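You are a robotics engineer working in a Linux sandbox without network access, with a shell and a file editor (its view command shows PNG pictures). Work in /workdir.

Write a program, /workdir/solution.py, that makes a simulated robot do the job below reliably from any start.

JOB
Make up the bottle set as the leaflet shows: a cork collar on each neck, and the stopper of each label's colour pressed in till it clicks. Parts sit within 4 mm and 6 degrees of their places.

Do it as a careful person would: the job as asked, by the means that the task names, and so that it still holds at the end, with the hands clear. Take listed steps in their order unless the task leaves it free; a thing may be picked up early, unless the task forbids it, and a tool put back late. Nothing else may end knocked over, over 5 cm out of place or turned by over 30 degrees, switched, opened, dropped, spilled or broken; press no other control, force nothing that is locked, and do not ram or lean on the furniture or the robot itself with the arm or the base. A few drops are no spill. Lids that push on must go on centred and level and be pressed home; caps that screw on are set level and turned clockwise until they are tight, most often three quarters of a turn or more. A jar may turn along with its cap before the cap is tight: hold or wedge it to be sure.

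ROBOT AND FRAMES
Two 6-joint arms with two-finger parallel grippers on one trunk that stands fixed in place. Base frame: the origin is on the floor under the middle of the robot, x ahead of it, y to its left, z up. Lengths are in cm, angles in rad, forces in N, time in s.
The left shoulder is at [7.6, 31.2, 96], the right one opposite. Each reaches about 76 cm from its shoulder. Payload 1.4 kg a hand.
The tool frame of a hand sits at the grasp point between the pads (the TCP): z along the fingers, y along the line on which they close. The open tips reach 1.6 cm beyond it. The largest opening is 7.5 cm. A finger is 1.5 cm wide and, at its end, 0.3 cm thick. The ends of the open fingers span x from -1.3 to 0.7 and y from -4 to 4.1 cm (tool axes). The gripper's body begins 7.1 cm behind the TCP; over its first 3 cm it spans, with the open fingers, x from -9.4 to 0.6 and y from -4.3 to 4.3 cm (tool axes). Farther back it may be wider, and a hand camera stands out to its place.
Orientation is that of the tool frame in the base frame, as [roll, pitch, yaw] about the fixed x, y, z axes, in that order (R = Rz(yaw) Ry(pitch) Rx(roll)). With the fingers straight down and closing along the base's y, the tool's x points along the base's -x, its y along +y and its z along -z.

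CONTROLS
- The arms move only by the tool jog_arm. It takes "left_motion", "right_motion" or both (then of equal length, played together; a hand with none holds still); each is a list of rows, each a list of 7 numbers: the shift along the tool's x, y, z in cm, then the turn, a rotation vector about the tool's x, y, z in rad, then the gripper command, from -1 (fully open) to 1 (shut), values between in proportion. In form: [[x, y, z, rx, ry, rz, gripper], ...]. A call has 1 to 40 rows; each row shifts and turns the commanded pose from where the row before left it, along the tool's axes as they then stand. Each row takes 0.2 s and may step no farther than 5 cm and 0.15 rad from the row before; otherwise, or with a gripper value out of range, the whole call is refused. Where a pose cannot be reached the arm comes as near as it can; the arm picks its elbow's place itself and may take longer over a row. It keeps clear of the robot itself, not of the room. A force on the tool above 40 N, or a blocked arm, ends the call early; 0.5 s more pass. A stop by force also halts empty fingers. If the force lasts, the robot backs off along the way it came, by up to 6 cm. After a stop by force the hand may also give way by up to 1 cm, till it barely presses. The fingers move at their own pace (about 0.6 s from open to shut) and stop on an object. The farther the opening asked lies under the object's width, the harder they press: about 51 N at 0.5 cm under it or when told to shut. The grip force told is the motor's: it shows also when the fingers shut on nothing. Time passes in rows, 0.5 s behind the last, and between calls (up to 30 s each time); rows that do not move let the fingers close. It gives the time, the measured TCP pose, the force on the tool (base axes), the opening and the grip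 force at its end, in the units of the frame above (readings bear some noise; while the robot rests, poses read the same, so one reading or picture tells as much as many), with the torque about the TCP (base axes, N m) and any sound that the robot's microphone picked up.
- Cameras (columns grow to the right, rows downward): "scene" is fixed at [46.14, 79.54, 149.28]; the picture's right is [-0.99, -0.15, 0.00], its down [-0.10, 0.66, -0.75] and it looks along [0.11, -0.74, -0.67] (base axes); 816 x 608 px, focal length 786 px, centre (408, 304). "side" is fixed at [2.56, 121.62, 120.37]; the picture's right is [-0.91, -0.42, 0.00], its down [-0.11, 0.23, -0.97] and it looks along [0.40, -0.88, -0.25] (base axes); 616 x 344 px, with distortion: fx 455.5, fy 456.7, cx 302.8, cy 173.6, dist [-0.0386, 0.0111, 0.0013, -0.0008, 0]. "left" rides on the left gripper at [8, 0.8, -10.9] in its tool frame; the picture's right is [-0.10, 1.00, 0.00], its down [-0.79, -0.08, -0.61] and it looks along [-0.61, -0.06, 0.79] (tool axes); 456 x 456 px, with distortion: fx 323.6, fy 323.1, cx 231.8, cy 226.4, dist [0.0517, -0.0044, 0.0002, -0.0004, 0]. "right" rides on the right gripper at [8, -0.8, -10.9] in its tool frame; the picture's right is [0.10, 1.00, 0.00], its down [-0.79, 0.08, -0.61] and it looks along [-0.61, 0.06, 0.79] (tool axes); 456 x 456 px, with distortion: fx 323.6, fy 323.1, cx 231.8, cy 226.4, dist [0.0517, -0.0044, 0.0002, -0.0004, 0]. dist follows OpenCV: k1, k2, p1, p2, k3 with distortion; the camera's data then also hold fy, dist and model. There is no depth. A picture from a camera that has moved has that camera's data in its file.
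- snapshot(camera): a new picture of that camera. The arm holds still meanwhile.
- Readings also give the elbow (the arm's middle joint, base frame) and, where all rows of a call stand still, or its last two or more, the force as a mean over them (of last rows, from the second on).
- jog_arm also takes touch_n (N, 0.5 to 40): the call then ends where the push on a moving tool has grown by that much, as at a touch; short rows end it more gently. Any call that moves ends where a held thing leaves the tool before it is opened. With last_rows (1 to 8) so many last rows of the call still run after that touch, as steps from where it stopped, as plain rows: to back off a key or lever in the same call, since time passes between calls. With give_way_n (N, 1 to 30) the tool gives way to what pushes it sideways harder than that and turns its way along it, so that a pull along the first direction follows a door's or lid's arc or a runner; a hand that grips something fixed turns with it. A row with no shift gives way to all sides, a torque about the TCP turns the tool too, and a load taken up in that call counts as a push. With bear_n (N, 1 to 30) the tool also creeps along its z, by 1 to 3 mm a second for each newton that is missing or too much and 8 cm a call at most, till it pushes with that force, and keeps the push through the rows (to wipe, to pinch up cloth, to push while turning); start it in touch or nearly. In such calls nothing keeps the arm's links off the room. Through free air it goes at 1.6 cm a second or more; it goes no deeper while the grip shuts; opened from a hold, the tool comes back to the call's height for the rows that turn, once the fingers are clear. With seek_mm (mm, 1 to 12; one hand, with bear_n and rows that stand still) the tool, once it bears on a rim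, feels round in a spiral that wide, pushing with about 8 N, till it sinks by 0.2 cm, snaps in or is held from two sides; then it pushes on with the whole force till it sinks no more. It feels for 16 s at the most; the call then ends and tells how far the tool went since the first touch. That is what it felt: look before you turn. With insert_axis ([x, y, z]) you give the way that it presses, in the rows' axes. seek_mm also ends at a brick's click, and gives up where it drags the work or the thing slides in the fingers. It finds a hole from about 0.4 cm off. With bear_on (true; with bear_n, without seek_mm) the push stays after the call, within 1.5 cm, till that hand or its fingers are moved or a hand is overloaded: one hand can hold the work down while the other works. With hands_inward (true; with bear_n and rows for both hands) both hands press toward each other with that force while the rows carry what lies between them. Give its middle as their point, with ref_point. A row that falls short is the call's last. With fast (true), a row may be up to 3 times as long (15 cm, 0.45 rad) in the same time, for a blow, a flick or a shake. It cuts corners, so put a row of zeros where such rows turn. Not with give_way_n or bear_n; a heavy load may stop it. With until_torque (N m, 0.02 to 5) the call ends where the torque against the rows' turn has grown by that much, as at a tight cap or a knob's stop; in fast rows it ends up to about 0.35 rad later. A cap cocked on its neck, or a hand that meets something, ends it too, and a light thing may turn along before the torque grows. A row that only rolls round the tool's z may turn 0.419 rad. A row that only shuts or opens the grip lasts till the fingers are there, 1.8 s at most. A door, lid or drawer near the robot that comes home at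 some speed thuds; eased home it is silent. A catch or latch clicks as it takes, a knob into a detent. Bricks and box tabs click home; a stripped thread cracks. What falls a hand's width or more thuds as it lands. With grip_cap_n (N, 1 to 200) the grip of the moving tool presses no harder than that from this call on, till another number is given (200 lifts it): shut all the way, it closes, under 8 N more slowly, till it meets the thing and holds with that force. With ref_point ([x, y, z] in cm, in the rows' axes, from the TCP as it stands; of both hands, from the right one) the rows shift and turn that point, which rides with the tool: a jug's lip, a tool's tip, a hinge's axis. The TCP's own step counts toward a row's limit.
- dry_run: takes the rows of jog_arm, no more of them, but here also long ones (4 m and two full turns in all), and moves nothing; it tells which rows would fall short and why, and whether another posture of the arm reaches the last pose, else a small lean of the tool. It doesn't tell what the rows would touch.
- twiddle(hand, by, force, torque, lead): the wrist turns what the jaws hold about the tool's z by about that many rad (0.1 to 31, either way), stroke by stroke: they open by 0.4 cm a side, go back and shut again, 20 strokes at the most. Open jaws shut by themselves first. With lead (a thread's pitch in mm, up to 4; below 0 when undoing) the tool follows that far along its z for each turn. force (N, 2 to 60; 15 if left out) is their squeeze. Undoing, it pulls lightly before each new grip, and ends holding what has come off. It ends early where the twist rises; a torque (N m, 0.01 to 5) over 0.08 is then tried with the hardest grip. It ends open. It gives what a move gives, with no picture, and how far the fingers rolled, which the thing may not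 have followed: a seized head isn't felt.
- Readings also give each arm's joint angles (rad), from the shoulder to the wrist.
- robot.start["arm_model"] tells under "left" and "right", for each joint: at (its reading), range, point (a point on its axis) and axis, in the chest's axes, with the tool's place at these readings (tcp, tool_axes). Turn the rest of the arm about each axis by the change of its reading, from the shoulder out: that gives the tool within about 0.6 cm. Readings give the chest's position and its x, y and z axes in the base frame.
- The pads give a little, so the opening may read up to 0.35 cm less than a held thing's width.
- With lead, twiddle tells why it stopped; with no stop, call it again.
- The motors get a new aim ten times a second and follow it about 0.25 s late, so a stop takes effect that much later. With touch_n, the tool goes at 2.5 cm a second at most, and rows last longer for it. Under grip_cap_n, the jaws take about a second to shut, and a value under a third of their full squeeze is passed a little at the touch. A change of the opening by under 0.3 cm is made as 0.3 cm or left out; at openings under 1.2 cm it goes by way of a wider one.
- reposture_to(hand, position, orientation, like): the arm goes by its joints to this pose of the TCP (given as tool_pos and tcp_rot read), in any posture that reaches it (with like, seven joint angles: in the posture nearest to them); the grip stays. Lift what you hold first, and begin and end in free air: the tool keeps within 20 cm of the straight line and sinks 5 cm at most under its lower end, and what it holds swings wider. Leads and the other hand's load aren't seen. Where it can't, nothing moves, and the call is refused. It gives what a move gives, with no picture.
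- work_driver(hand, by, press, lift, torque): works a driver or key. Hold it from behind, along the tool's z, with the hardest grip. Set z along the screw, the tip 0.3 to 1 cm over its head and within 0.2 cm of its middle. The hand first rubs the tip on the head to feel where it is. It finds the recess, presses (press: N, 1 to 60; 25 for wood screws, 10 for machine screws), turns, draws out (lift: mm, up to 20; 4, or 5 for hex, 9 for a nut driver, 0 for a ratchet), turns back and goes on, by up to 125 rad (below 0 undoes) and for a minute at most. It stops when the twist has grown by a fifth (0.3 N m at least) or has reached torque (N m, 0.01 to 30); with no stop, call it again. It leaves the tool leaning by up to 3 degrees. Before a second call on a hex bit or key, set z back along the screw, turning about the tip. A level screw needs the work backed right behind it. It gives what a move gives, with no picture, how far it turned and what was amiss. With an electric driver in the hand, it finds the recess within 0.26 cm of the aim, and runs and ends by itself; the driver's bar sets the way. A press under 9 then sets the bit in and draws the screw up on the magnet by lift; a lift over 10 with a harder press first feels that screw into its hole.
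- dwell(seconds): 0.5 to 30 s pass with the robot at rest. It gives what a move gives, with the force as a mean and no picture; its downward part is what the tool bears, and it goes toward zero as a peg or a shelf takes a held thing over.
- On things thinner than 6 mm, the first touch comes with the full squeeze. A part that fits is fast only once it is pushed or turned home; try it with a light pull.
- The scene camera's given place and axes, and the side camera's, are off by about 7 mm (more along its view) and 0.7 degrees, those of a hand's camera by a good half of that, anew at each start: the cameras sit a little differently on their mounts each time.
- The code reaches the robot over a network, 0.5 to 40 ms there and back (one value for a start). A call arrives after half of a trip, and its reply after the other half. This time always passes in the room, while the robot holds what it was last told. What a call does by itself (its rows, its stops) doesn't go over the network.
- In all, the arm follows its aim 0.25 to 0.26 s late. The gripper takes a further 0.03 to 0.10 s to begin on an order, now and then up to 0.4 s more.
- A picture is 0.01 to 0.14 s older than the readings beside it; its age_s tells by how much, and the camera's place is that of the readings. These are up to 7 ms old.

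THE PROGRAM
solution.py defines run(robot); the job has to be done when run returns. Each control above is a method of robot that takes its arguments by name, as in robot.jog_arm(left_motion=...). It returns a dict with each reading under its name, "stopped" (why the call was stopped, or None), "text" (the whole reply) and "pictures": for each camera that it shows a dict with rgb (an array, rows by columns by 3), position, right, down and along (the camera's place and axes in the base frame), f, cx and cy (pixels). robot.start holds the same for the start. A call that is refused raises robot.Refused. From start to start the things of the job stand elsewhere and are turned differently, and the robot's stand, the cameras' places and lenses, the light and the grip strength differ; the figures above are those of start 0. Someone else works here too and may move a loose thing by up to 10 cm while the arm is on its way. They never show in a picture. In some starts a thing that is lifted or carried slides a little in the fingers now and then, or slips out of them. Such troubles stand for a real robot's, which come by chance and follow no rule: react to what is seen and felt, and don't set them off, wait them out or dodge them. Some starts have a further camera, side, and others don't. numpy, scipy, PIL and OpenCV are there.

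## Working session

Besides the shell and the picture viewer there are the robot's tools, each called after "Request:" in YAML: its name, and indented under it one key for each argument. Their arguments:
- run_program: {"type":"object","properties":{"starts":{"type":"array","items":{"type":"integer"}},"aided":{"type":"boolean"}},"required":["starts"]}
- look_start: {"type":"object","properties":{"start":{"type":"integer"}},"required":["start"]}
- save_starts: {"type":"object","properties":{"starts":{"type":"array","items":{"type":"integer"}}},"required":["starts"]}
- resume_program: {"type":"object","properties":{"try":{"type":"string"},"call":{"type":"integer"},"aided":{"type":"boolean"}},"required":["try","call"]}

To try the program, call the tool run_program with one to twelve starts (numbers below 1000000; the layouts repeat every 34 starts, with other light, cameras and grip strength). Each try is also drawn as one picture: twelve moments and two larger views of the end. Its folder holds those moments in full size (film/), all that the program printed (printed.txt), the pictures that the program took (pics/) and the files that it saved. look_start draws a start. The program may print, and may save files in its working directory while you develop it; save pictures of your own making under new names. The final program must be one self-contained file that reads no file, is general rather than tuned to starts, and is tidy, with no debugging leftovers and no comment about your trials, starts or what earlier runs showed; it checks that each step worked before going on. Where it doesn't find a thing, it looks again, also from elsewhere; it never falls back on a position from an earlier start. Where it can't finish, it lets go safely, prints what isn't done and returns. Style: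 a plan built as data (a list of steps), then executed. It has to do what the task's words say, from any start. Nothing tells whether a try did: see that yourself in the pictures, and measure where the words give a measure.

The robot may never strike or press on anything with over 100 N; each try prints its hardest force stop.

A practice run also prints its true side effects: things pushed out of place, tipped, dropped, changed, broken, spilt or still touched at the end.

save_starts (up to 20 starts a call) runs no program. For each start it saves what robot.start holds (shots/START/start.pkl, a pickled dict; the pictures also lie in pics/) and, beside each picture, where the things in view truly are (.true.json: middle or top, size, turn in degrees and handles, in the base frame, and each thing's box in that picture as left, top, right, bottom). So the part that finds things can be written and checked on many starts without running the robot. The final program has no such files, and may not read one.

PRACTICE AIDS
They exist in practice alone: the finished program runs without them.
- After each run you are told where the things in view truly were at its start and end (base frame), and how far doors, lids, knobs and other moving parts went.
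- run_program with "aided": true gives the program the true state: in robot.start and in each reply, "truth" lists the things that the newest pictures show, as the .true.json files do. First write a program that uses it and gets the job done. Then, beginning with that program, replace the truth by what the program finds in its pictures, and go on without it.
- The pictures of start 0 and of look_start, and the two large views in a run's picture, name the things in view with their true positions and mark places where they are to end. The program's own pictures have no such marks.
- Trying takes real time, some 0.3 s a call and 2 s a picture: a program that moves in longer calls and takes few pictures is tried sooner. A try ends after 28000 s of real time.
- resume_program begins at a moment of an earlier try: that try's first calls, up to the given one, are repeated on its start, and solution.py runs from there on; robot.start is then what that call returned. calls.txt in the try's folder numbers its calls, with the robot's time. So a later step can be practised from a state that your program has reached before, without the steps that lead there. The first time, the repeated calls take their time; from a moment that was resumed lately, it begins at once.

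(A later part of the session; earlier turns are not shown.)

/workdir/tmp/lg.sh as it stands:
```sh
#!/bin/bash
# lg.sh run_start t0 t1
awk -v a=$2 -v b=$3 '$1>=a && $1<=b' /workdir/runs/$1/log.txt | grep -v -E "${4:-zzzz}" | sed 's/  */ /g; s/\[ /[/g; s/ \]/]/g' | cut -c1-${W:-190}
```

Request:
run_program:
  starts: [68,71,74,75,85,91,94,96,97,98]
  aided: true

```text
start 68: the program ran to its end; ended at 871 s after 582 calls; force stops 0; side effects: none; picture: runs/028_start68/film.png
truly, at the start (base frame, cm): bottle stand middle [56.3, 14.0, 75.5], turned -88.0 degrees; green trial bottle middle [66.7, 22.0, 79.6], turned 125.0 degrees; cork neck collar middle [55.6, -28.6, 74.6], turned 179.0 degrees; brown trial bottle middle [46.9, 16.1, 79.6], turned -170.0 degrees; cork neck collar middle [73.4, -11.8, 74.6], turned -84.0 degrees; blue trial bottle middle [61.5, 38.7, 79.6], turned -123.0 degrees; cork neck collar middle [49.2, -18.5, 74.6], turned 67.0 degrees; clear trial bottle middle [47.9, 25.0, 79.6], turned 96.0 degrees; cork neck collar middle [41.1, -24.0, 74.6], turned -106.0 degrees; red trial stopper middle [43.3, 8.3, 75.7], turned -38.0 degrees; black trial stopper middle [65.6, 12.9, 75.7], turned 120.0 degrees; white trial stopper middle [67.2, -25.4, 75.7], turned -17.0 degrees; yellow trial stopper middle [41.1, -13.4, 75.7], turned 167.0 degrees
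truly, at the end (base frame, cm): bottle stand middle [56.2, 14.0, 75.5], turned -88.0 degrees; green trial bottle middle [55.8, 25.3, 80.4], turned 127.0 degrees; cork neck collar middle [56.7, 2.6, 83.2], turned -149.0 degrees; brown trial bottle middle [56.1, 17.7, 80.4], turned -149.0 degrees; cork neck collar middle [55.9, 25.4, 83.2], turned -5.0 degrees; blue trial bottle middle [56.4, 10.2, 80.4], turned -172.0 degrees; cork neck collar middle [56.2, 17.7, 83.2], turned 99.0 degrees; clear trial bottle middle [56.7, 2.6, 80.4], turned 78.0 degrees; cork neck collar middle [56.4, 10.1, 83.2], turned -62.0 degrees; red trial stopper middle [55.8, 25.3, 85.8], turned -16.0 degrees; black trial stopper middle [56.1, 17.7, 85.8], turned 123.0 degrees; white trial stopper middle [56.4, 10.2, 85.8], turned -26.0 degrees; yellow trial stopper middle [56.7, 2.6, 85.8], turned 160.0 degrees
56 the hand did not get down to the cork collar
171 the blue bottle slipped from the left hand
441 the hand did not get down to the cork collar
647 the white stopper slipped from the right hand
end t=871 looks=117 cpu=175

start 71: the program ran to its end; ended at 838 s after 584 calls; force stops 0; side effects: none; picture: runs/028_start71/film.png
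truly, at the start (base frame, cm): bottle stand middle [48.7, 18.8, 75.5], turned -87.0 degrees; green trial bottle middle [37.4, 24.3, 79.6], turned -56.0 degrees; cork neck collar middle [67.0, 17.7, 74.6], turned 47.0 degrees; brown trial bottle middle [39.1, 40.1, 79.6], turned -68.0 degrees; cork neck collar middle [45.0, -27.5, 74.6], turned -94.0 degrees; blue trial bottle middle [59.6, 16.2, 79.6], turned 130.0 degrees; cork neck collar middle [72.4, -24.9, 74.6], turned 32.0 degrees; clear trial bottle middle [40.3, 51.9, 79.6], turned -150.0 degrees; cork neck collar middle [68.5, -12.3, 74.6], turned 49.0 degrees; red trial stopper middle [45.0, -15.6, 75.7], turned 69.0 degrees; black trial stopper middle [51.3, -18.6, 75.7], turned -74.0 degrees; white trial stopper middle [67.7, -5.7, 75.7], turned 162.0 degrees; yellow trial stopper middle [36.5, 10.4, 75.7], turned -173.0 degrees; stopper holder middle [50.0, -3.5, 75.2], turned -90.0 degrees
truly, at the end (base frame, cm): bottle stand middle [48.8, 18.8, 75.5], turned -87.0 degrees; green trial bottle middle [48.2, 30.2, 80.4], turned -42.0 degrees; cork neck collar middle [48.4, 30.2, 83.2], turned 78.0 degrees; brown trial bottle middle [48.7, 22.7, 80.4], turned -83.0 degrees; cork neck collar middle [49.3, 7.5, 83.2], turned -52.0 degrees; blue trial bottle middle [49.0, 15.0, 80.4], turned 114.0 degrees; cork neck collar middle [49.0, 14.9, 83.2], turned 94.0 degrees; clear trial bottle middle [49.2, 7.5, 80.4], turned 147.0 degrees; cork neck collar middle [48.7, 22.7, 83.2], turned 61.0 degrees; red trial stopper middle [48.2, 30.2, 85.8], turned 121.0 degrees; black trial stopper middle [48.7, 22.7, 85.8], turned 43.0 degrees; white trial stopper middle [49.0, 15.0, 85.8], turned -156.0 degrees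; yellow trial stopper middle [49.2, 7.5, 85.8], turned -170.0 degrees
61 the cork collar slipped from the right hand
125 the clear bottle slipped from the left hand
173 the left arm cannot reach there
227 the brown bottle slipped from the left hand
487 the cork collar slipped from the left hand
665 the black stopper slipped from the left hand
end t=838 looks=118 cpu=135

start 74: the program ran to its end; ended at 886 s after 597 calls; force stops 0; side effects: none; picture: runs/028_start74/film.png
truly, at the start (base frame, cm): bottle stand middle [43.0, 20.0, 75.5], turned -90.0 degrees; green trial bottle middle [33.8, 23.8, 79.6], turned -7.0 degrees; cork neck collar middle [26.8, 16.9, 74.6], turned 65.0 degrees; brown trial bottle middle [31.2, 53.9, 79.6], turned 171.0 degrees; cork neck collar middle [49.8, -16.8, 74.6], turned 114.0 degrees; blue trial bottle middle [34.1, 35.5, 79.6], turned 85.0 degrees; cork neck collar middle [52.7, 9.0, 74.6], turned 51.0 degrees; clear trial bottle middle [51.5, 29.7, 79.6], turned 134.0 degrees; cork neck collar middle [34.7, -20.2, 74.6], turned 30.0 degrees; red trial stopper middle [62.8, -17.8, 75.7], turned 149.0 degrees; black trial stopper middle [27.5, -10.5, 75.7], turned 98.0 degrees; white trial stopper middle [51.7, -23.0, 75.7], turned 102.0 degrees; yellow trial stopper middle [51.8, 21.4, 75.7], turned -39.0 degrees; stopper holder middle [40.0, -3.5, 75.2], turned -90.0 degrees
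truly, at the end (base frame, cm): bottle stand middle [43.0, 20.0, 75.5], turned -90.0 degrees; green trial bottle middle [43.0, 31.5, 80.4], turned 105.0 degrees; cork neck collar middle [43.0, 31.6, 83.2], turned 135.0 degrees; brown trial bottle middle [42.9, 23.8, 80.4], turned 135.0 degrees; cork neck collar middle [43.0, 16.3, 83.2], turned -175.0 degrees; blue trial bottle middle [43.0, 16.2, 80.4], turned 77.0 degrees; cork neck collar middle [43.0, 23.7, 83.2], turned 11.0 degrees; clear trial bottle middle [42.9, 8.6, 80.4], turned 102.0 degrees; cork neck collar middle [42.9, 8.7, 83.2], turned 60.0 degrees; red trial stopper middle [43.0, 31.5, 85.8], turned -122.0 degrees; black trial stopper middle [42.9, 23.8, 85.8], turned 159.0 degrees; white trial stopper middle [43.0, 16.2, 85.8], turned 142.0 degrees; yellow trial stopper middle [42.9, 8.6, 85.8], turned 0.0 degrees
154 the clear bottle slipped from the left hand
252 the brown bottle slipped from the left hand
305 the green bottle slipped from the left hand
523 the cork collar slipped from the left hand
634 the yellow stopper slipped from the left hand
end t=886 looks=124 cpu=199

start 75: the program ran to its end; ended at 691 s after 483 calls; force stops 0; side effects: none; picture: runs/028_start75/film.png
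truly, at the start (base frame, cm): bottle stand middle [34.0, 8.3, 75.5], turned 80.0 degrees; green trial bottle middle [55.7, 13.5, 79.6], turned 85.0 degrees; cork neck collar middle [52.4, -28.4, 74.6], turned 103.0 degrees; brown trial bottle middle [47.1, 18.9, 79.6], turned -135.0 degrees; cork neck collar middle [59.8, -10.5, 74.6], turned 166.0 degrees; blue trial bottle middle [41.8, 35.3, 79.6], turned 142.0 degrees; cork neck collar middle [56.3, -2.4, 74.6], turned 177.0 degrees; clear trial bottle middle [28.9, 42.7, 79.6], turned -54.0 degrees; cork neck collar middle [46.4, -2.6, 74.6], turned 53.0 degrees; red trial stopper middle [45.7, -20.4, 75.7], turned 1.0 degrees; black trial stopper middle [36.2, -35.6, 75.7], turned -165.0 degrees; white trial stopper middle [44.7, -32.8, 75.7], turned 53.0 degrees; yellow trial stopper middle [30.2, -20.3, 75.7], turned -50.0 degrees; stopper holder middle [40.0, -13.5, 75.2], turned -90.0 degrees
truly, at the end (base frame, cm): bottle stand middle [33.9, 8.4, 75.5], turned 80.0 degrees; green trial bottle middle [31.9, -2.9, 80.4], turned 53.0 degrees; cork neck collar middle [32.0, -2.9, 83.2], turned 143.0 degrees; brown trial bottle middle [33.3, 4.6, 80.4], turned -125.0 degrees; cork neck collar middle [33.4, 4.7, 83.2], turned -164.0 degrees; blue trial bottle middle [34.6, 12.1, 80.4], turned 133.0 degrees; cork neck collar middle [36.0, 19.6, 83.2], turned -171.0 degrees; clear trial bottle middle [35.9, 19.7, 80.4], turned -113.0 degrees; cork neck collar middle [34.6, 12.0, 83.2], turned 64.0 degrees; red trial stopper middle [31.9, -2.9, 85.8], turned 82.0 degrees; black trial stopper middle [33.3, 4.6, 85.8], turned -104.0 degrees; white trial stopper middle [34.6, 12.1, 85.8], turned 113.0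 degrees; yellow trial stopper middle [35.9, 19.7, 85.8], turned -22.0 degrees; stopper holder middle [40.0, -13.5, 75.2], turned -90.0 degrees
61 the green bottle slipped from the left hand
152 the blue bottle slipped from the left hand
533 the yellow stopper slipped from the left hand
end t=691 looks=101 cpu=140

start 85: the program ran to its end; ended at 787 s after 573 calls; force stops 0; side effects: none; picture: runs/028_start85/film.png
truly, at the start (base frame, cm): bottle stand middle [61.0, 24.4, 75.5], turned 78.0 degrees; green trial bottle middle [39.3, 29.2, 79.6], turned 33.0 degrees; cork neck collar middle [50.7, -13.4, 74.6], turned 84.0 degrees; brown trial bottle middle [42.7, 43.2, 79.6], turned 101.0 degrees; cork neck collar middle [62.8, -27.9, 74.6], turned 17.0 degrees; blue trial bottle middle [53.0, 46.9, 79.6], turned -63.0 degrees; cork neck collar middle [37.3, -27.0, 74.6], turned 130.0 degrees; clear trial bottle middle [48.1, 24.6, 79.6], turned -59.0 degrees; cork neck collar middle [38.2, 6.0, 74.6], turned 166.0 degrees; red trial stopper middle [69.4, -3.9, 75.7], turned 126.0 degrees; black trial stopper middle [38.0, -13.4, 75.7], turned -161.0 degrees; white trial stopper middle [39.0, 18.9, 75.7], turned 89.0 degrees; yellow trial stopper middle [47.6, 12.4, 75.7], turned 139.0 degrees; stopper holder middle [50.0, -3.5, 75.2], turned -90.0 degrees
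truly, at the end (base frame, cm): bottle stand middle [60.9, 24.4, 75.5], turned 79.0 degrees; green trial bottle middle [58.7, 13.2, 80.4], turned 16.0 degrees; cork neck collar middle [61.7, 28.1, 83.2], turned 134.0 degrees; brown trial bottle middle [60.0, 20.6, 80.4], turned 72.0 degrees; cork neck collar middle [58.8, 13.1, 83.2], turned 54.0 degrees; blue trial bottle middle [61.6, 28.1, 80.4], turned -34.0 degrees; cork neck collar middle [60.1, 20.6, 83.2], turned -178.0 degrees; clear trial bottle middle [63.1, 35.6, 80.4], turned -40.0 degrees; cork neck collar middle [63.1, 35.7, 83.2], turned -146.0 degrees; red trial stopper middle [58.7, 13.2, 85.8], turned 135.0 degrees; black trial stopper middle [60.0, 20.6, 85.8], turned -122.0 degrees; white trial stopper middle [61.6, 28.1, 85.8], turned 107.0 degrees; yellow trial stopper middle [63.1, 35.6, 85.8], turned 159.0 degrees
132 the blue bottle slipped from the left hand
222 the brown bottle slipped from the left hand
390 the cork collar slipped from the right hand
503 the cork collar slipped from the left hand
end t=787 looks=113 cpu=100

start 91: the program ran to its end; ended at 1618 s after 897 calls; force stops 1, the hardest at 40 N; side effects: none; picture: runs/028_start91/film.png
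truly, at the start (base frame, cm): bottle stand middle [29.5, 7.6, 75.5], turned 122.0 degrees; green trial bottle middle [21.3, 46.7, 79.6], turned 169.0 degrees; cork neck collar middle [49.2, -27.4, 74.6], turned -37.0 degrees; brown trial bottle middle [22.9, 32.4, 79.6], turned 65.0 degrees; cork neck collar middle [30.5, -29.0, 74.6], turned 151.0 degrees; blue trial bottle middle [45.2, 23.4, 79.6], turned -100.0 degrees; cork neck collar middle [22.4, -27.9, 74.6], turned 179.0 degrees; clear trial bottle middle [45.2, 32.4, 79.6], turned -136.0 degrees; cork neck collar middle [46.3, -6.1, 74.6], turned -144.0 degrees; red trial stopper middle [51.1, 4.4, 75.7], turned -80.0 degrees; black trial stopper middle [52.1, -38.2, 75.7], turned 44.0 degrees; white trial stopper middle [19.0, -18.3, 75.7], turned -10.0 degrees; yellow trial stopper middle [43.4, -38.8, 75.7], turned 136.0 degrees; stopper holder middle [35.0, -18.5, 75.2], turned -90.0 degrees; leaflet middle [69.6, -4.6, 87.3], turned -88.0 degrees
truly, at the end (base frame, cm): bottle stand middle [29.5, 7.5, 75.5], turned 122.0 degrees; green trial bottle middle [35.4, -2.2, 80.4], turned 40.0 degrees; cork neck collar middle [43.1, 30.8, 76.0], turned 69.0 degrees; brown trial bottle middle [31.5, 4.1, 80.4], turned 89.0 degrees; cork neck collar middle [35.4, -2.3, 83.2], turned 143.0 degrees; blue trial bottle middle [40.5, 32.0, 76.0], turned -111.0 degrees; cork neck collar middle [31.5, 4.3, 83.2], turned 113.0 degrees; clear trial bottle middle [23.5, 17.1, 80.4], turned -116.0 degrees; cork neck collar middle [23.5, 17.2, 83.2], turned -112.0 degrees; red trial stopper middle [35.4, -2.2, 85.8], turned -98.0 degrees; black trial stopper middle [31.5, 4.1, 85.8], turned 108.0 degrees;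 white trial stopper middle [47.4, 0.5, 75.7], turned -93.0 degrees; yellow trial stopper middle [23.5, 17.1, 85.8], turned 99.0 degrees; stopper holder middle [35.0, -18.5, 75.2], turned -90.0 degrees
143 the brown bottle slipped from the left hand
176 the left arm stopped: it fell short
264 the clear bottle slipped from the left hand
413 the cork collar is not where it was
446 the cork collar slipped from the right hand
516 the cork collar slipped from the left hand
677 the white stopper slipped from the right hand
769 the right arm stopped: it fell short
788 the right arm stopped: it fell short
820 the white stopper does not go home
841 the right arm stopped: stopped in row 4 (right hand): the force on the
874 the white stopper does not go home
900 the white stopper does not go home
935 the yellow stopper slipped from the right hand
1241 the blue bottle is nowhere to be seen
1455 the blue bottle is nowhere to be seen
1618 press the white stopper into the blue bottle
end t=1618 looks=178 cpu=580

start 94: the program ran to its end; ended at 2730 s after 795 calls; force stops 0; side effects: none; picture: runs/028_start94/film.png
truly, at the start (base frame, cm): bottle stand middle [43.0, 20.0, 75.5], turned -90.0 degrees; green trial bottle middle [32.9, 32.1, 79.6], turned 77.0 degrees; cork neck collar middle [33.0, -13.3, 74.6], turned -97.0 degrees; brown trial bottle middle [31.6, 21.7, 79.6], turned 8.0 degrees; cork neck collar middle [44.8, -11.4, 74.6], turned -53.0 degrees; blue trial bottle middle [59.6, 21.2, 79.6], turned 72.0 degrees; cork neck collar middle [33.0, 6.9, 74.6], turned 71.0 degrees; clear trial bottle middle [31.5, 42.4, 79.6], turned 107.0 degrees; cork neck collar middle [53.9, 5.8, 74.6], turned -60.0 degrees; red trial stopper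 middle [47.1, -23.5, 75.7], turned 92.0 degrees; black trial stopper middle [25.6, 13.9, 75.7], turned -67.0 degrees; yellow trial stopper middle [39.9, -19.8, 75.7], turned -49.0 degrees; stopper holder middle [40.0, -3.5, 75.2], turned -90.0 degrees; leaflet middle [74.4, 15.4, 87.3], turned -92.0 degrees
truly, at the end (base frame, cm): bottle stand middle [37.9, 20.2, 77.8], turned -90.0 degrees; green trial bottle middle [30.8, 31.4, 76.5], turned 95.0 degrees; cork neck collar middle [26.4, 6.1, 76.0], turned -68.0 degrees; brown trial bottle middle [29.1, 20.3, 76.0], turned -90.0 degrees; cork neck collar middle [27.6, 16.1, 76.1], turned 90.0 degrees; blue trial bottle middle [30.4, 16.2, 76.0], turned 90.0 degrees; cork neck collar middle [28.0, 31.3, 76.1], turned 53.0 degrees; clear trial bottle middle [29.5, 8.0, 76.0], turned -60.0 degrees; cork neck collar middle [25.9, 20.4, 76.0], turned 89.0 degrees; red trial stopper middle [35.4, 3.2, 75.4], turned 163.0 degrees; black trial stopper middle [23.7, 20.3, 76.0], turned -90.0 degrees; white trial stopper middle [25.0, 16.2, 76.0], turned -90.0 degrees; yellow trial stopper middle [24.9, 5.1, 76.0], turned -58.0 degrees
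90 the blue bottle slipped from the left hand
153 the brown bottle slipped from the left hand
212 the green bottle slipped from the left hand
359 the cork collar slipped from the left hand
484 the yellow stopper slipped from the right hand
693 the left arm stopped: it fell short
720 the left arm stopped: it fell short
734 the green bottle is not to be seen
861 the green bottle is nowhere to be seen
2730 stand the blue bottle in its hole
2730 stand the brown bottle in its hole
2730 put a collar on the blue bottle
2730 press the red stopper into the green bottle
end t=2730 looks=169 cpu=1862

start 96: the program ran to its end; ended at 716 s after 504 calls; force stops 0; side effects: none; picture: runs/028_start96/film.png
truly, at the start (base frame, cm): bottle stand middle [38.1, 1.3, 75.5], turned -104.0 degrees; green trial bottle middle [50.9, 2.1, 79.6], turned -102.0 degrees; cork neck collar middle [35.5, -31.7, 74.6], turned -41.0 degrees; brown trial bottle middle [35.3, 22.6, 79.6], turned 20.0 degrees; cork neck collar middle [47.5, -47.9, 74.6], turned -80.0 degrees; blue trial bottle middle [52.1, 22.6, 79.6], turned 90.0 degrees; cork neck collar middle [35.1, -41.6, 74.6], turned -15.0 degrees; clear trial bottle middle [44.4, 34.2, 79.6], turned 168.0 degrees; cork neck collar middle [61.8, -14.7, 74.6], turned 98.0 degrees; red trial stopper middle [57.3, -41.3, 75.7], turned 14.0 degrees; black trial stopper middle [53.3, -9.9, 75.7], turned 141.0 degrees; white trial stopper middle [29.5, -18.9, 75.7], turned 140.0 degrees; yellow trial stopper middle [46.1, -31.1, 75.7], turned -77.0 degrees; stopper holder middle [45.0, -23.5, 75.2], turned -90.0 degrees
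truly, at the end (base frame, cm): bottle stand middle [38.1, 1.3, 75.5], turned -104.0 degrees; green trial bottle middle [40.7, 12.3, 80.4], turned -76.0 degrees; cork neck collar middle [39.1, 4.9, 83.2], turned 6.0 degrees; brown trial bottle middle [39.1, 5.0, 80.4], turned 12.0 degrees; cork neck collar middle [35.5, -9.8, 83.2], turned -24.0 degrees; blue trial bottle middle [37.1, -2.4, 80.4], turned 19.0 degrees; cork neck collar middle [37.1, -2.5, 83.2], turned 49.0 degrees; clear trial bottle middle [35.4, -9.8, 80.4], turned 114.0 degrees; cork neck collar middle [40.7, 12.4, 83.2], turned 134.0 degrees; red trial stopper middle [40.7, 12.3, 85.8], turned -67.0 degrees; black trial stopper middle [39.1, 5.0, 85.8], turned 157.0 degrees; white trial stopper middle [37.1, -2.4, 85.8], turned 156.0 degrees; yellow trial stopper middle [35.4, -9.8, 85.8], turned -40.0 degrees; stopper holder middle [45.0, -23.5, 75.2], turned -90.0 degrees
133 the brown bottle slipped from the left hand
319 the cork collar slipped from the right hand
594 the red stopper is not where it was
end t=716 looks=105 cpu=133

start 97: the program ran to its end; ended at 1675 s after 1006 calls; force stops 0; side effects: none; picture: runs/028_start97/film.png
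truly, at the start (base frame, cm): bottle stand middle [37.3, 18.1, 75.5], turned -3.0 degrees; green trial bottle middle [33.7, 57.0, 79.6], turned -122.0 degrees; cork neck collar middle [22.4, -16.0, 74.6], turned 18.0 degrees; brown trial bottle middle [38.7, 30.7, 79.6], turned -153.0 degrees; cork neck collar middle [56.3, 1.4, 74.6], turned 42.0 degrees; blue trial bottle middle [32.7, 42.5, 79.6], turned -163.0 degrees; cork neck collar middle [34.5, -31.7, 74.6], turned -127.0 degrees; clear trial bottle middle [30.2, 31.1, 79.6], turned 71.0 degrees; cork neck collar middle [29.8, 1.2, 74.6], turned 16.0 degrees; red trial stopper middle [30.2, -25.0, 75.7], turned 9.0 degrees; black trial stopper middle [60.8, -23.6, 75.7], turned 57.0 degrees; white trial stopper middle [20.0, -27.8, 75.7], turned -115.0 degrees; yellow trial stopper middle [61.5, -16.3, 75.7], turned 179.0 degrees; stopper holder middle [35.0, -8.5, 75.2], turned -90.0 degrees; leaflet middle [71.7, 17.3, 87.3], turned -87.0 degrees
truly, at the end (base frame, cm): bottle stand middle [37.3, 18.1, 75.5], turned -3.0 degrees; green trial bottle middle [25.9, 18.7, 80.4], turned -176.0 degrees; cork neck collar middle [40.9, 17.9, 83.2], turned -155.0 degrees; brown trial bottle middle [33.4, 18.4, 80.4], turned -176.0 degrees; cork neck collar middle [26.1, 18.7, 83.2], turned 30.0 degrees; blue trial bottle middle [41.0, 17.9, 80.4], turned 130.0 degrees; cork neck collar middle [48.7, 17.6, 83.2], turned -18.0 degrees; clear trial bottle middle [48.7, 17.5, 80.4], turned 59.0 degrees; cork neck collar middle [33.5, 18.4, 83.2], turned 53.0 degrees; red trial stopper middle [30.0, -25.0, 75.7], turned 9.0 degrees; black trial stopper middle [33.4, 18.4, 85.8], turned 104.0 degrees; white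 trial stopper middle [41.0, 17.9, 85.8], turned -107.0 degrees; yellow trial stopper middle [48.7, 17.5, 85.8], turned 0.0 degrees; stopper holder middle [35.0, -8.5, 75.2], turned -90.0 degrees
197 the clear bottle slipped from the left hand
258 the blue bottle slipped from the left hand
368 the brown bottle slipped from the left hand
424 the green bottle slipped from the left hand
748 the yellow stopper slipped from the right hand
964 the white stopper is not to be seen
1017 the white stopper is not to be seen
1054 the white stopper is not to be seen
1235 the red stopper slipped from the right hand
1380 the red stopper is nowhere to be seen
1523 the red stopper is nowhere to be seen
1659 the red stopper is nowhere to be seen
1675 press the red stopper into the green bottle
end t=1675 looks=212 cpu=543

start 98: the program ran to its end; ended at 807 s after 523 calls; force stops 0; side effects: none; picture: runs/028_start98/film.png
truly, at the start (base frame, cm): bottle stand middle [32.8, 4.2, 75.5], turned -8.0 degrees; green trial bottle middle [41.3, -11.9, 79.6], turned -4.0 degrees; cork neck collar middle [30.5, -55.6, 74.6], turned 129.0 degrees; brown trial bottle middle [26.4, 25.3, 79.6], turned -85.0 degrees; cork neck collar middle [41.9, -31.3, 74.6], turned 19.0 degrees; blue trial bottle middle [45.0, 29.4, 79.6], turned 122.0 degrees; cork neck collar middle [31.3, -21.3, 74.6], turned -74.0 degrees; clear trial bottle middle [21.9, -11.7, 79.6], turned 161.0 degrees; cork neck collar middle [46.1, -48.3, 74.6], turned 169.0 degrees; red trial stopper middle [54.6, -56.0, 75.7], turned 114.0 degrees; black trial stopper middle [23.8, -49.3, 75.7], turned -107.0 degrees; white trial stopper middle [20.4, -22.3, 75.7], turned 118.0 degrees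; yellow trial stopper middle [44.6, -22.5, 75.7], turned -139.0 degrees; stopper holder middle [35.0, -38.5, 75.2], turned -90.0 degrees; leaflet middle [68.5, -20.8, 87.3], turned -86.0 degrees
truly, at the end (base frame, cm): bottle stand middle [32.8, 4.2, 75.5], turned -8.0 degrees; green trial bottle middle [21.4, 5.8, 80.4], turned -32.0 degrees; cork neck collar middle [44.0, 2.6, 83.2], turned -139.0 degrees; brown trial bottle middle [29.0, 4.7, 80.4], turned -143.0 degrees; cork neck collar middle [29.0, 4.7, 83.2], turned 13.0 degrees; blue trial bottle middle [36.5, 3.7, 80.4], turned 84.0 degrees; cork neck collar middle [21.4, 5.8, 83.2], turned -111.0 degrees; clear trial bottle middle [44.0, 2.6, 80.4], turned 123.0 degrees; cork neck collar middle [36.5, 3.7, 83.2], turned -117.0 degrees; red trial stopper middle [21.4, 5.8, 85.8], turned 156.0 degrees; black trial stopper middle [29.0, 4.7, 85.8], turned 26.0 degrees; white trial stopper middle [36.5, 3.7, 85.8], turned 60.0 degrees; yellow trial stopper middle [44.0, 2.6, 85.8], turned -108.0 degrees; stopper holder middle [35.0, -38.5, 75.2], turned -90.0 degrees
190 the brown bottle slipped from the left hand
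439 the cork collar slipped from the right hand
502 the cork collar slipped from the right hand
end t=807 looks=107 cpu=173
```

```bash
cd /workdir; W=260 tmp/lg.sh 028_start94 655 740 'miss' | cut -c1-250
```

```text
 655.0 set_opening off F [-2.5 -0.3 -0.5] c-q [-1 -2 -3 0 1 0] arg 5.32 w 5.28
 656.5 glide err [-0.03 0.07 -0.07] 0.2deg F [-0.7 -0.7 -4.2]
 656.5 look 96 left stand:0.68 greenB:0.83 brownB:0.81 blueB:0.65 clearB:0.79 blackS:0.74 whiteS:0.80 yellowS:0.79 C0:0.75 C1:0.82 C2:0.69 C3:0.72 
 656.5 VISIT press the red stopper into the green bottle left take pitch 50 cost 0.0 drop 0.0 open 5.3 ahead 0.0 lean 0 at [46.97 -23.67 74.] q [0.92 1.23 0.92 0.08 1.57 0.02] cpu 126
 662.2 look 97 left redS:0.77 
 666.0 glide err [-0.4 -0.31 0.09] 0.4deg F [-8.3 10.3 3.]
 666.0 look 98 left redS:0.70 
 667.4 glide err [-0.09 -0.02 -0.22] 0.2deg F [1.1 -2. 1.9]
 668.7 set_opening off F [0.2 -0.9 2.2] c-q [-8 23 11 -13 -12 6] arg 0 w 3.08
 672.7 glide err [0.25 0.25 -0.28] 0.7deg F [4.6 -4.8 0.2]
 672.7 look 99 left redS:0.73 
 672.7 hold [-0.25 -0.01 0.82] pitch 51.2 w 3.04
 672.7 VISIT press the red stopper into the green bottle left held pitch 51 cost 0.2 drop 0.0 open 5.3 ahead 0.1 lean 0 at [42.9 31.28 84.11] q [-0.07 -0.06 2.58 -0.31 1.48 -0.07] cpu 126
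 677.3 look 100 left redS:0.68 greenB:0.69 blackS:0.85 C0:0.81 C2:0.74 
 677.3 hold [-0.27 -0.02 0.83] pitch 51.1 w 3.04
 679.4 glide err [-0.07 0.24 -0.01] 0.4deg F [-0.5 0.8 3.3] off [-0.24 -0.05 2.7]
 679.4 look 101 left redS:0.63 greenB:0.64 blackS:0.87 C0:0.69 C2:0.56 
 679.4 hold [-0.27 -0.02 0.85] pitch 51.2 w 3.08
 683.0 line_up off [-0.03 0.28 2.87] F [1. 1.6 0.5] c-q [6 -2 -1 -3 -4 -1] w 3.04
 684.9 sink off [0.11 -0.34 0.71] F [-2.3 0.8 1.8] c-q [3 15 -7 5 0 0] w 3.08
 686.6 glide err [0.18 0.01 0.19] 0.3deg F [-0.1 -1.7 3.8] off [-0.01 0.2 0.1]
 688.2 lean_to off [-0.09 0.15 0.] F [-1.9 -0.6 7.5] c-q [-1 32 30 51 -2 2] w 3.04
 689.5 lean_to off [-0.15 0.18 -0.14] F [-1.6 -0.6 12.] c-q [1 50 46 116 4 4] w 3.04
 690.9 lean_to off [-0.16 0.08 -0.34] F [-2.7 -0.3 15.4] c-q [3 70 58 188 7 3] w 3.04
 692.2 lean_to off [-0.03 -0.2 -0.89] F [-2.1 -0.3 18.2] c-q [0 81 76 246 7 1] w 3.01
 693.4 TEXT t: 693.4 | left hand out of reach, approached as far as the arm can: row 3 (row 3: the arm would meet the robot's body; short by 1.0 cm and 0.035 rad) | left joints allow a turn about the tool's z of: [2.094, -2.269]
 693.4 PRINT press the red stopper into the green bottle: the left arm stopped: it fell short
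 694.5 set_opening off [-0.07 -0.43 -1.16] F [-3. -0.3 21.7] c-q [-1 0 0 0 -3 -2] arg 0 w 3.04
 696.8 glide err [-6.58 -0.02 -6.92] 24.6deg F [5.3 -0.4 0.6]
 697.9 set_opening off F [1.4 -0.5 0.1] c-q [-4 -6 5 3 4 4] arg 5.32 w 5.35
 697.9 VISIT press the red stopper into the green bottle left held pitch 51 cost 0.3 drop 0.0 open 5.3 ahead 0.1 lean -0 at [42.89 31.27 84.11] q [0.07 -0.03 2.54 -0.25 1.86 0.26] cpu 128
 701.1 look 102 left redS:0.09! greenB:0.83 blackS:0.73 C0:0.78 C2:0.72 
 701.1 hold [-0.27 -0.02 0.85] pitch 51.2 w 3.08
 703.4 glide err [-0.06 -0.27 -0.03] 0.7deg F [0.4 -2.8 3.5] off [0.27 -0.05 2.67]
 703.4 look 103 left redS:0.04! greenB:0.69 blackS:0.56 C0:0.64 C2:0.61 
 703.4 hold [-0.28 -0.02 0.85] pitch 51.2 w 3.08
 708.8 line_up off [-0.04 0.22 2.85] F [0.3 0.9 -0.8] c-q [11 -2 -2 16 2 0] w 3.08
 710.7 sink off [0.06 -0.07 1.16] F [-4.8 0.9 3.8] c-q [2 23 -5 14 -1 0] w 3.08
 712.4 glide err [0.97 -0.13 1.18] 2.8deg F [-0.8 -1.2 6.3] off [0.14 1.12 1.12]
 713.8 lean_to off [0.17 1.1 1.03] F [-0.5 -0.8 8.9] c-q [1 38 35 65 -21 5] w 3.08
 715.1 lean_to off [0.21 1.11 0.85] F [-1.1 0. 13.7] c-q [1 57 48 134 -34 3] w 3.08
 716.5 lean_to off [0.15 1.05 0.63] F [-2. -0.2 16.9] c-q [4 76 61 206 -43 3] w 3.08
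 717.8 lean_to off [0.17 0.66 -0.03] F [-1.5 0. 18.4] c-q [4 88 76 266 -55 1] w 3.08
 719.2 lean_to off [0.19 0.6 -0.16] F [-3. 2.3 25.] c-q [5 109 97 314 -68 0] w 3.08
 719.9 TEXT t: 719.9 | left hand out of reach, approached as far as the arm can: row 1 (row 1: the arm would meet the robot's body; short by 0.4 cm and 0.017 rad) | left joints allow a turn about the tool's z of: [0.0, -1.92]
 719.9 PRINT press the red stopper into the green bottle: the left arm stopped: it fell short
 721.0 set_opening off [0.32 0.58 -0.29] F [-2.8 1.7 24.8] c-q [0 -1 1 0 0 0] arg 0 w 3.08
 723.2 glide err [-6.87 0.23 -6.7] 27.1deg F [0.1 0.8 1.8]
 724.3 set_opening off F [0.1 -0.4 -0.1] c-q [-3 -4 4 3 5 4] arg 5.32 w 5.35
 724.3 VISIT press the red stopper into the green bottle left held pitch 51 cost 0.4 drop 0.0 open 5.3 ahead 0.1 lean 0 at [43.2 31.31 84.11] q [-0.22 -0. 2.5 -0.2 1.1 -0.4] cpu 129
 728.1 DOUBT 1 [-0.3 -0.27 2.44 0.15 1.05 -0.47]
 728.1 DOUBT green bottle
 728.1 DOUBT brown bottle
 728.1 DOUBT blue bottle
 728.1 DOUBT black stopper
 728.1 DOUBT white stopper
 728.1 DOUBT cork collar
 728.1 DOUBT cork collar
 728.1 DOUBT cork collar
 728.1 look 104 left redS:0.01! greenB:0.07 brownB:0.00 blueB:0.00 blackS:0.17! whiteS:0.09 C0:0.00! C2:0.03! C3:0.02 
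 728.1 hold [-0.28 -0.02 0.85] pitch 51.2 w 3.08
 734.5 glide err [-0.11 0.26 -0.06] 0.7deg F [-1.1 1.4 2.3] off [-0.28 -0.11 2.64]
 734.5 DOUBT 1 [-0.22 -0.08 2.44 -0.07 1.11 -0.4]
 734.5 DOUBT green bottle
 734.5 DOUBT brown bottle
 734.5 DOUBT blue bottle
 734.5 DOUBT black stopper
 734.5 DOUBT white stopper
 734.5 DOUBT cork collar
 734.5 DOUBT cork collar
 734.5 look 105 left redS:0.03! greenB:0.03! brownB:0.00 blackS:0.06! whiteS:0.03 C0:0.01! C2:0.01! 
 734.5 hold [-0.28 -0.02 0.85] pitch 51.2 w 3.08
 734.5 PRINT press the red stopper into the green bottle: the green bottle is not to be seen
```

```bash
cd /workdir; ls; wc -l src/*.py
```

```text
__pycache__
build.sh
exp
pics
runs
shots
solution.py
src
start0
tmp
   149 src/1_geometry.py
   189 src/2_shapes.py
   154 src/3_belief.py
   268 src/4_tracking.py
   151 src/5_finding.py
   231 src/6_arm.py
   251 src/7_planning.py
   167 src/8_scene.py
   472 src/9_job.py
  2032 total
```

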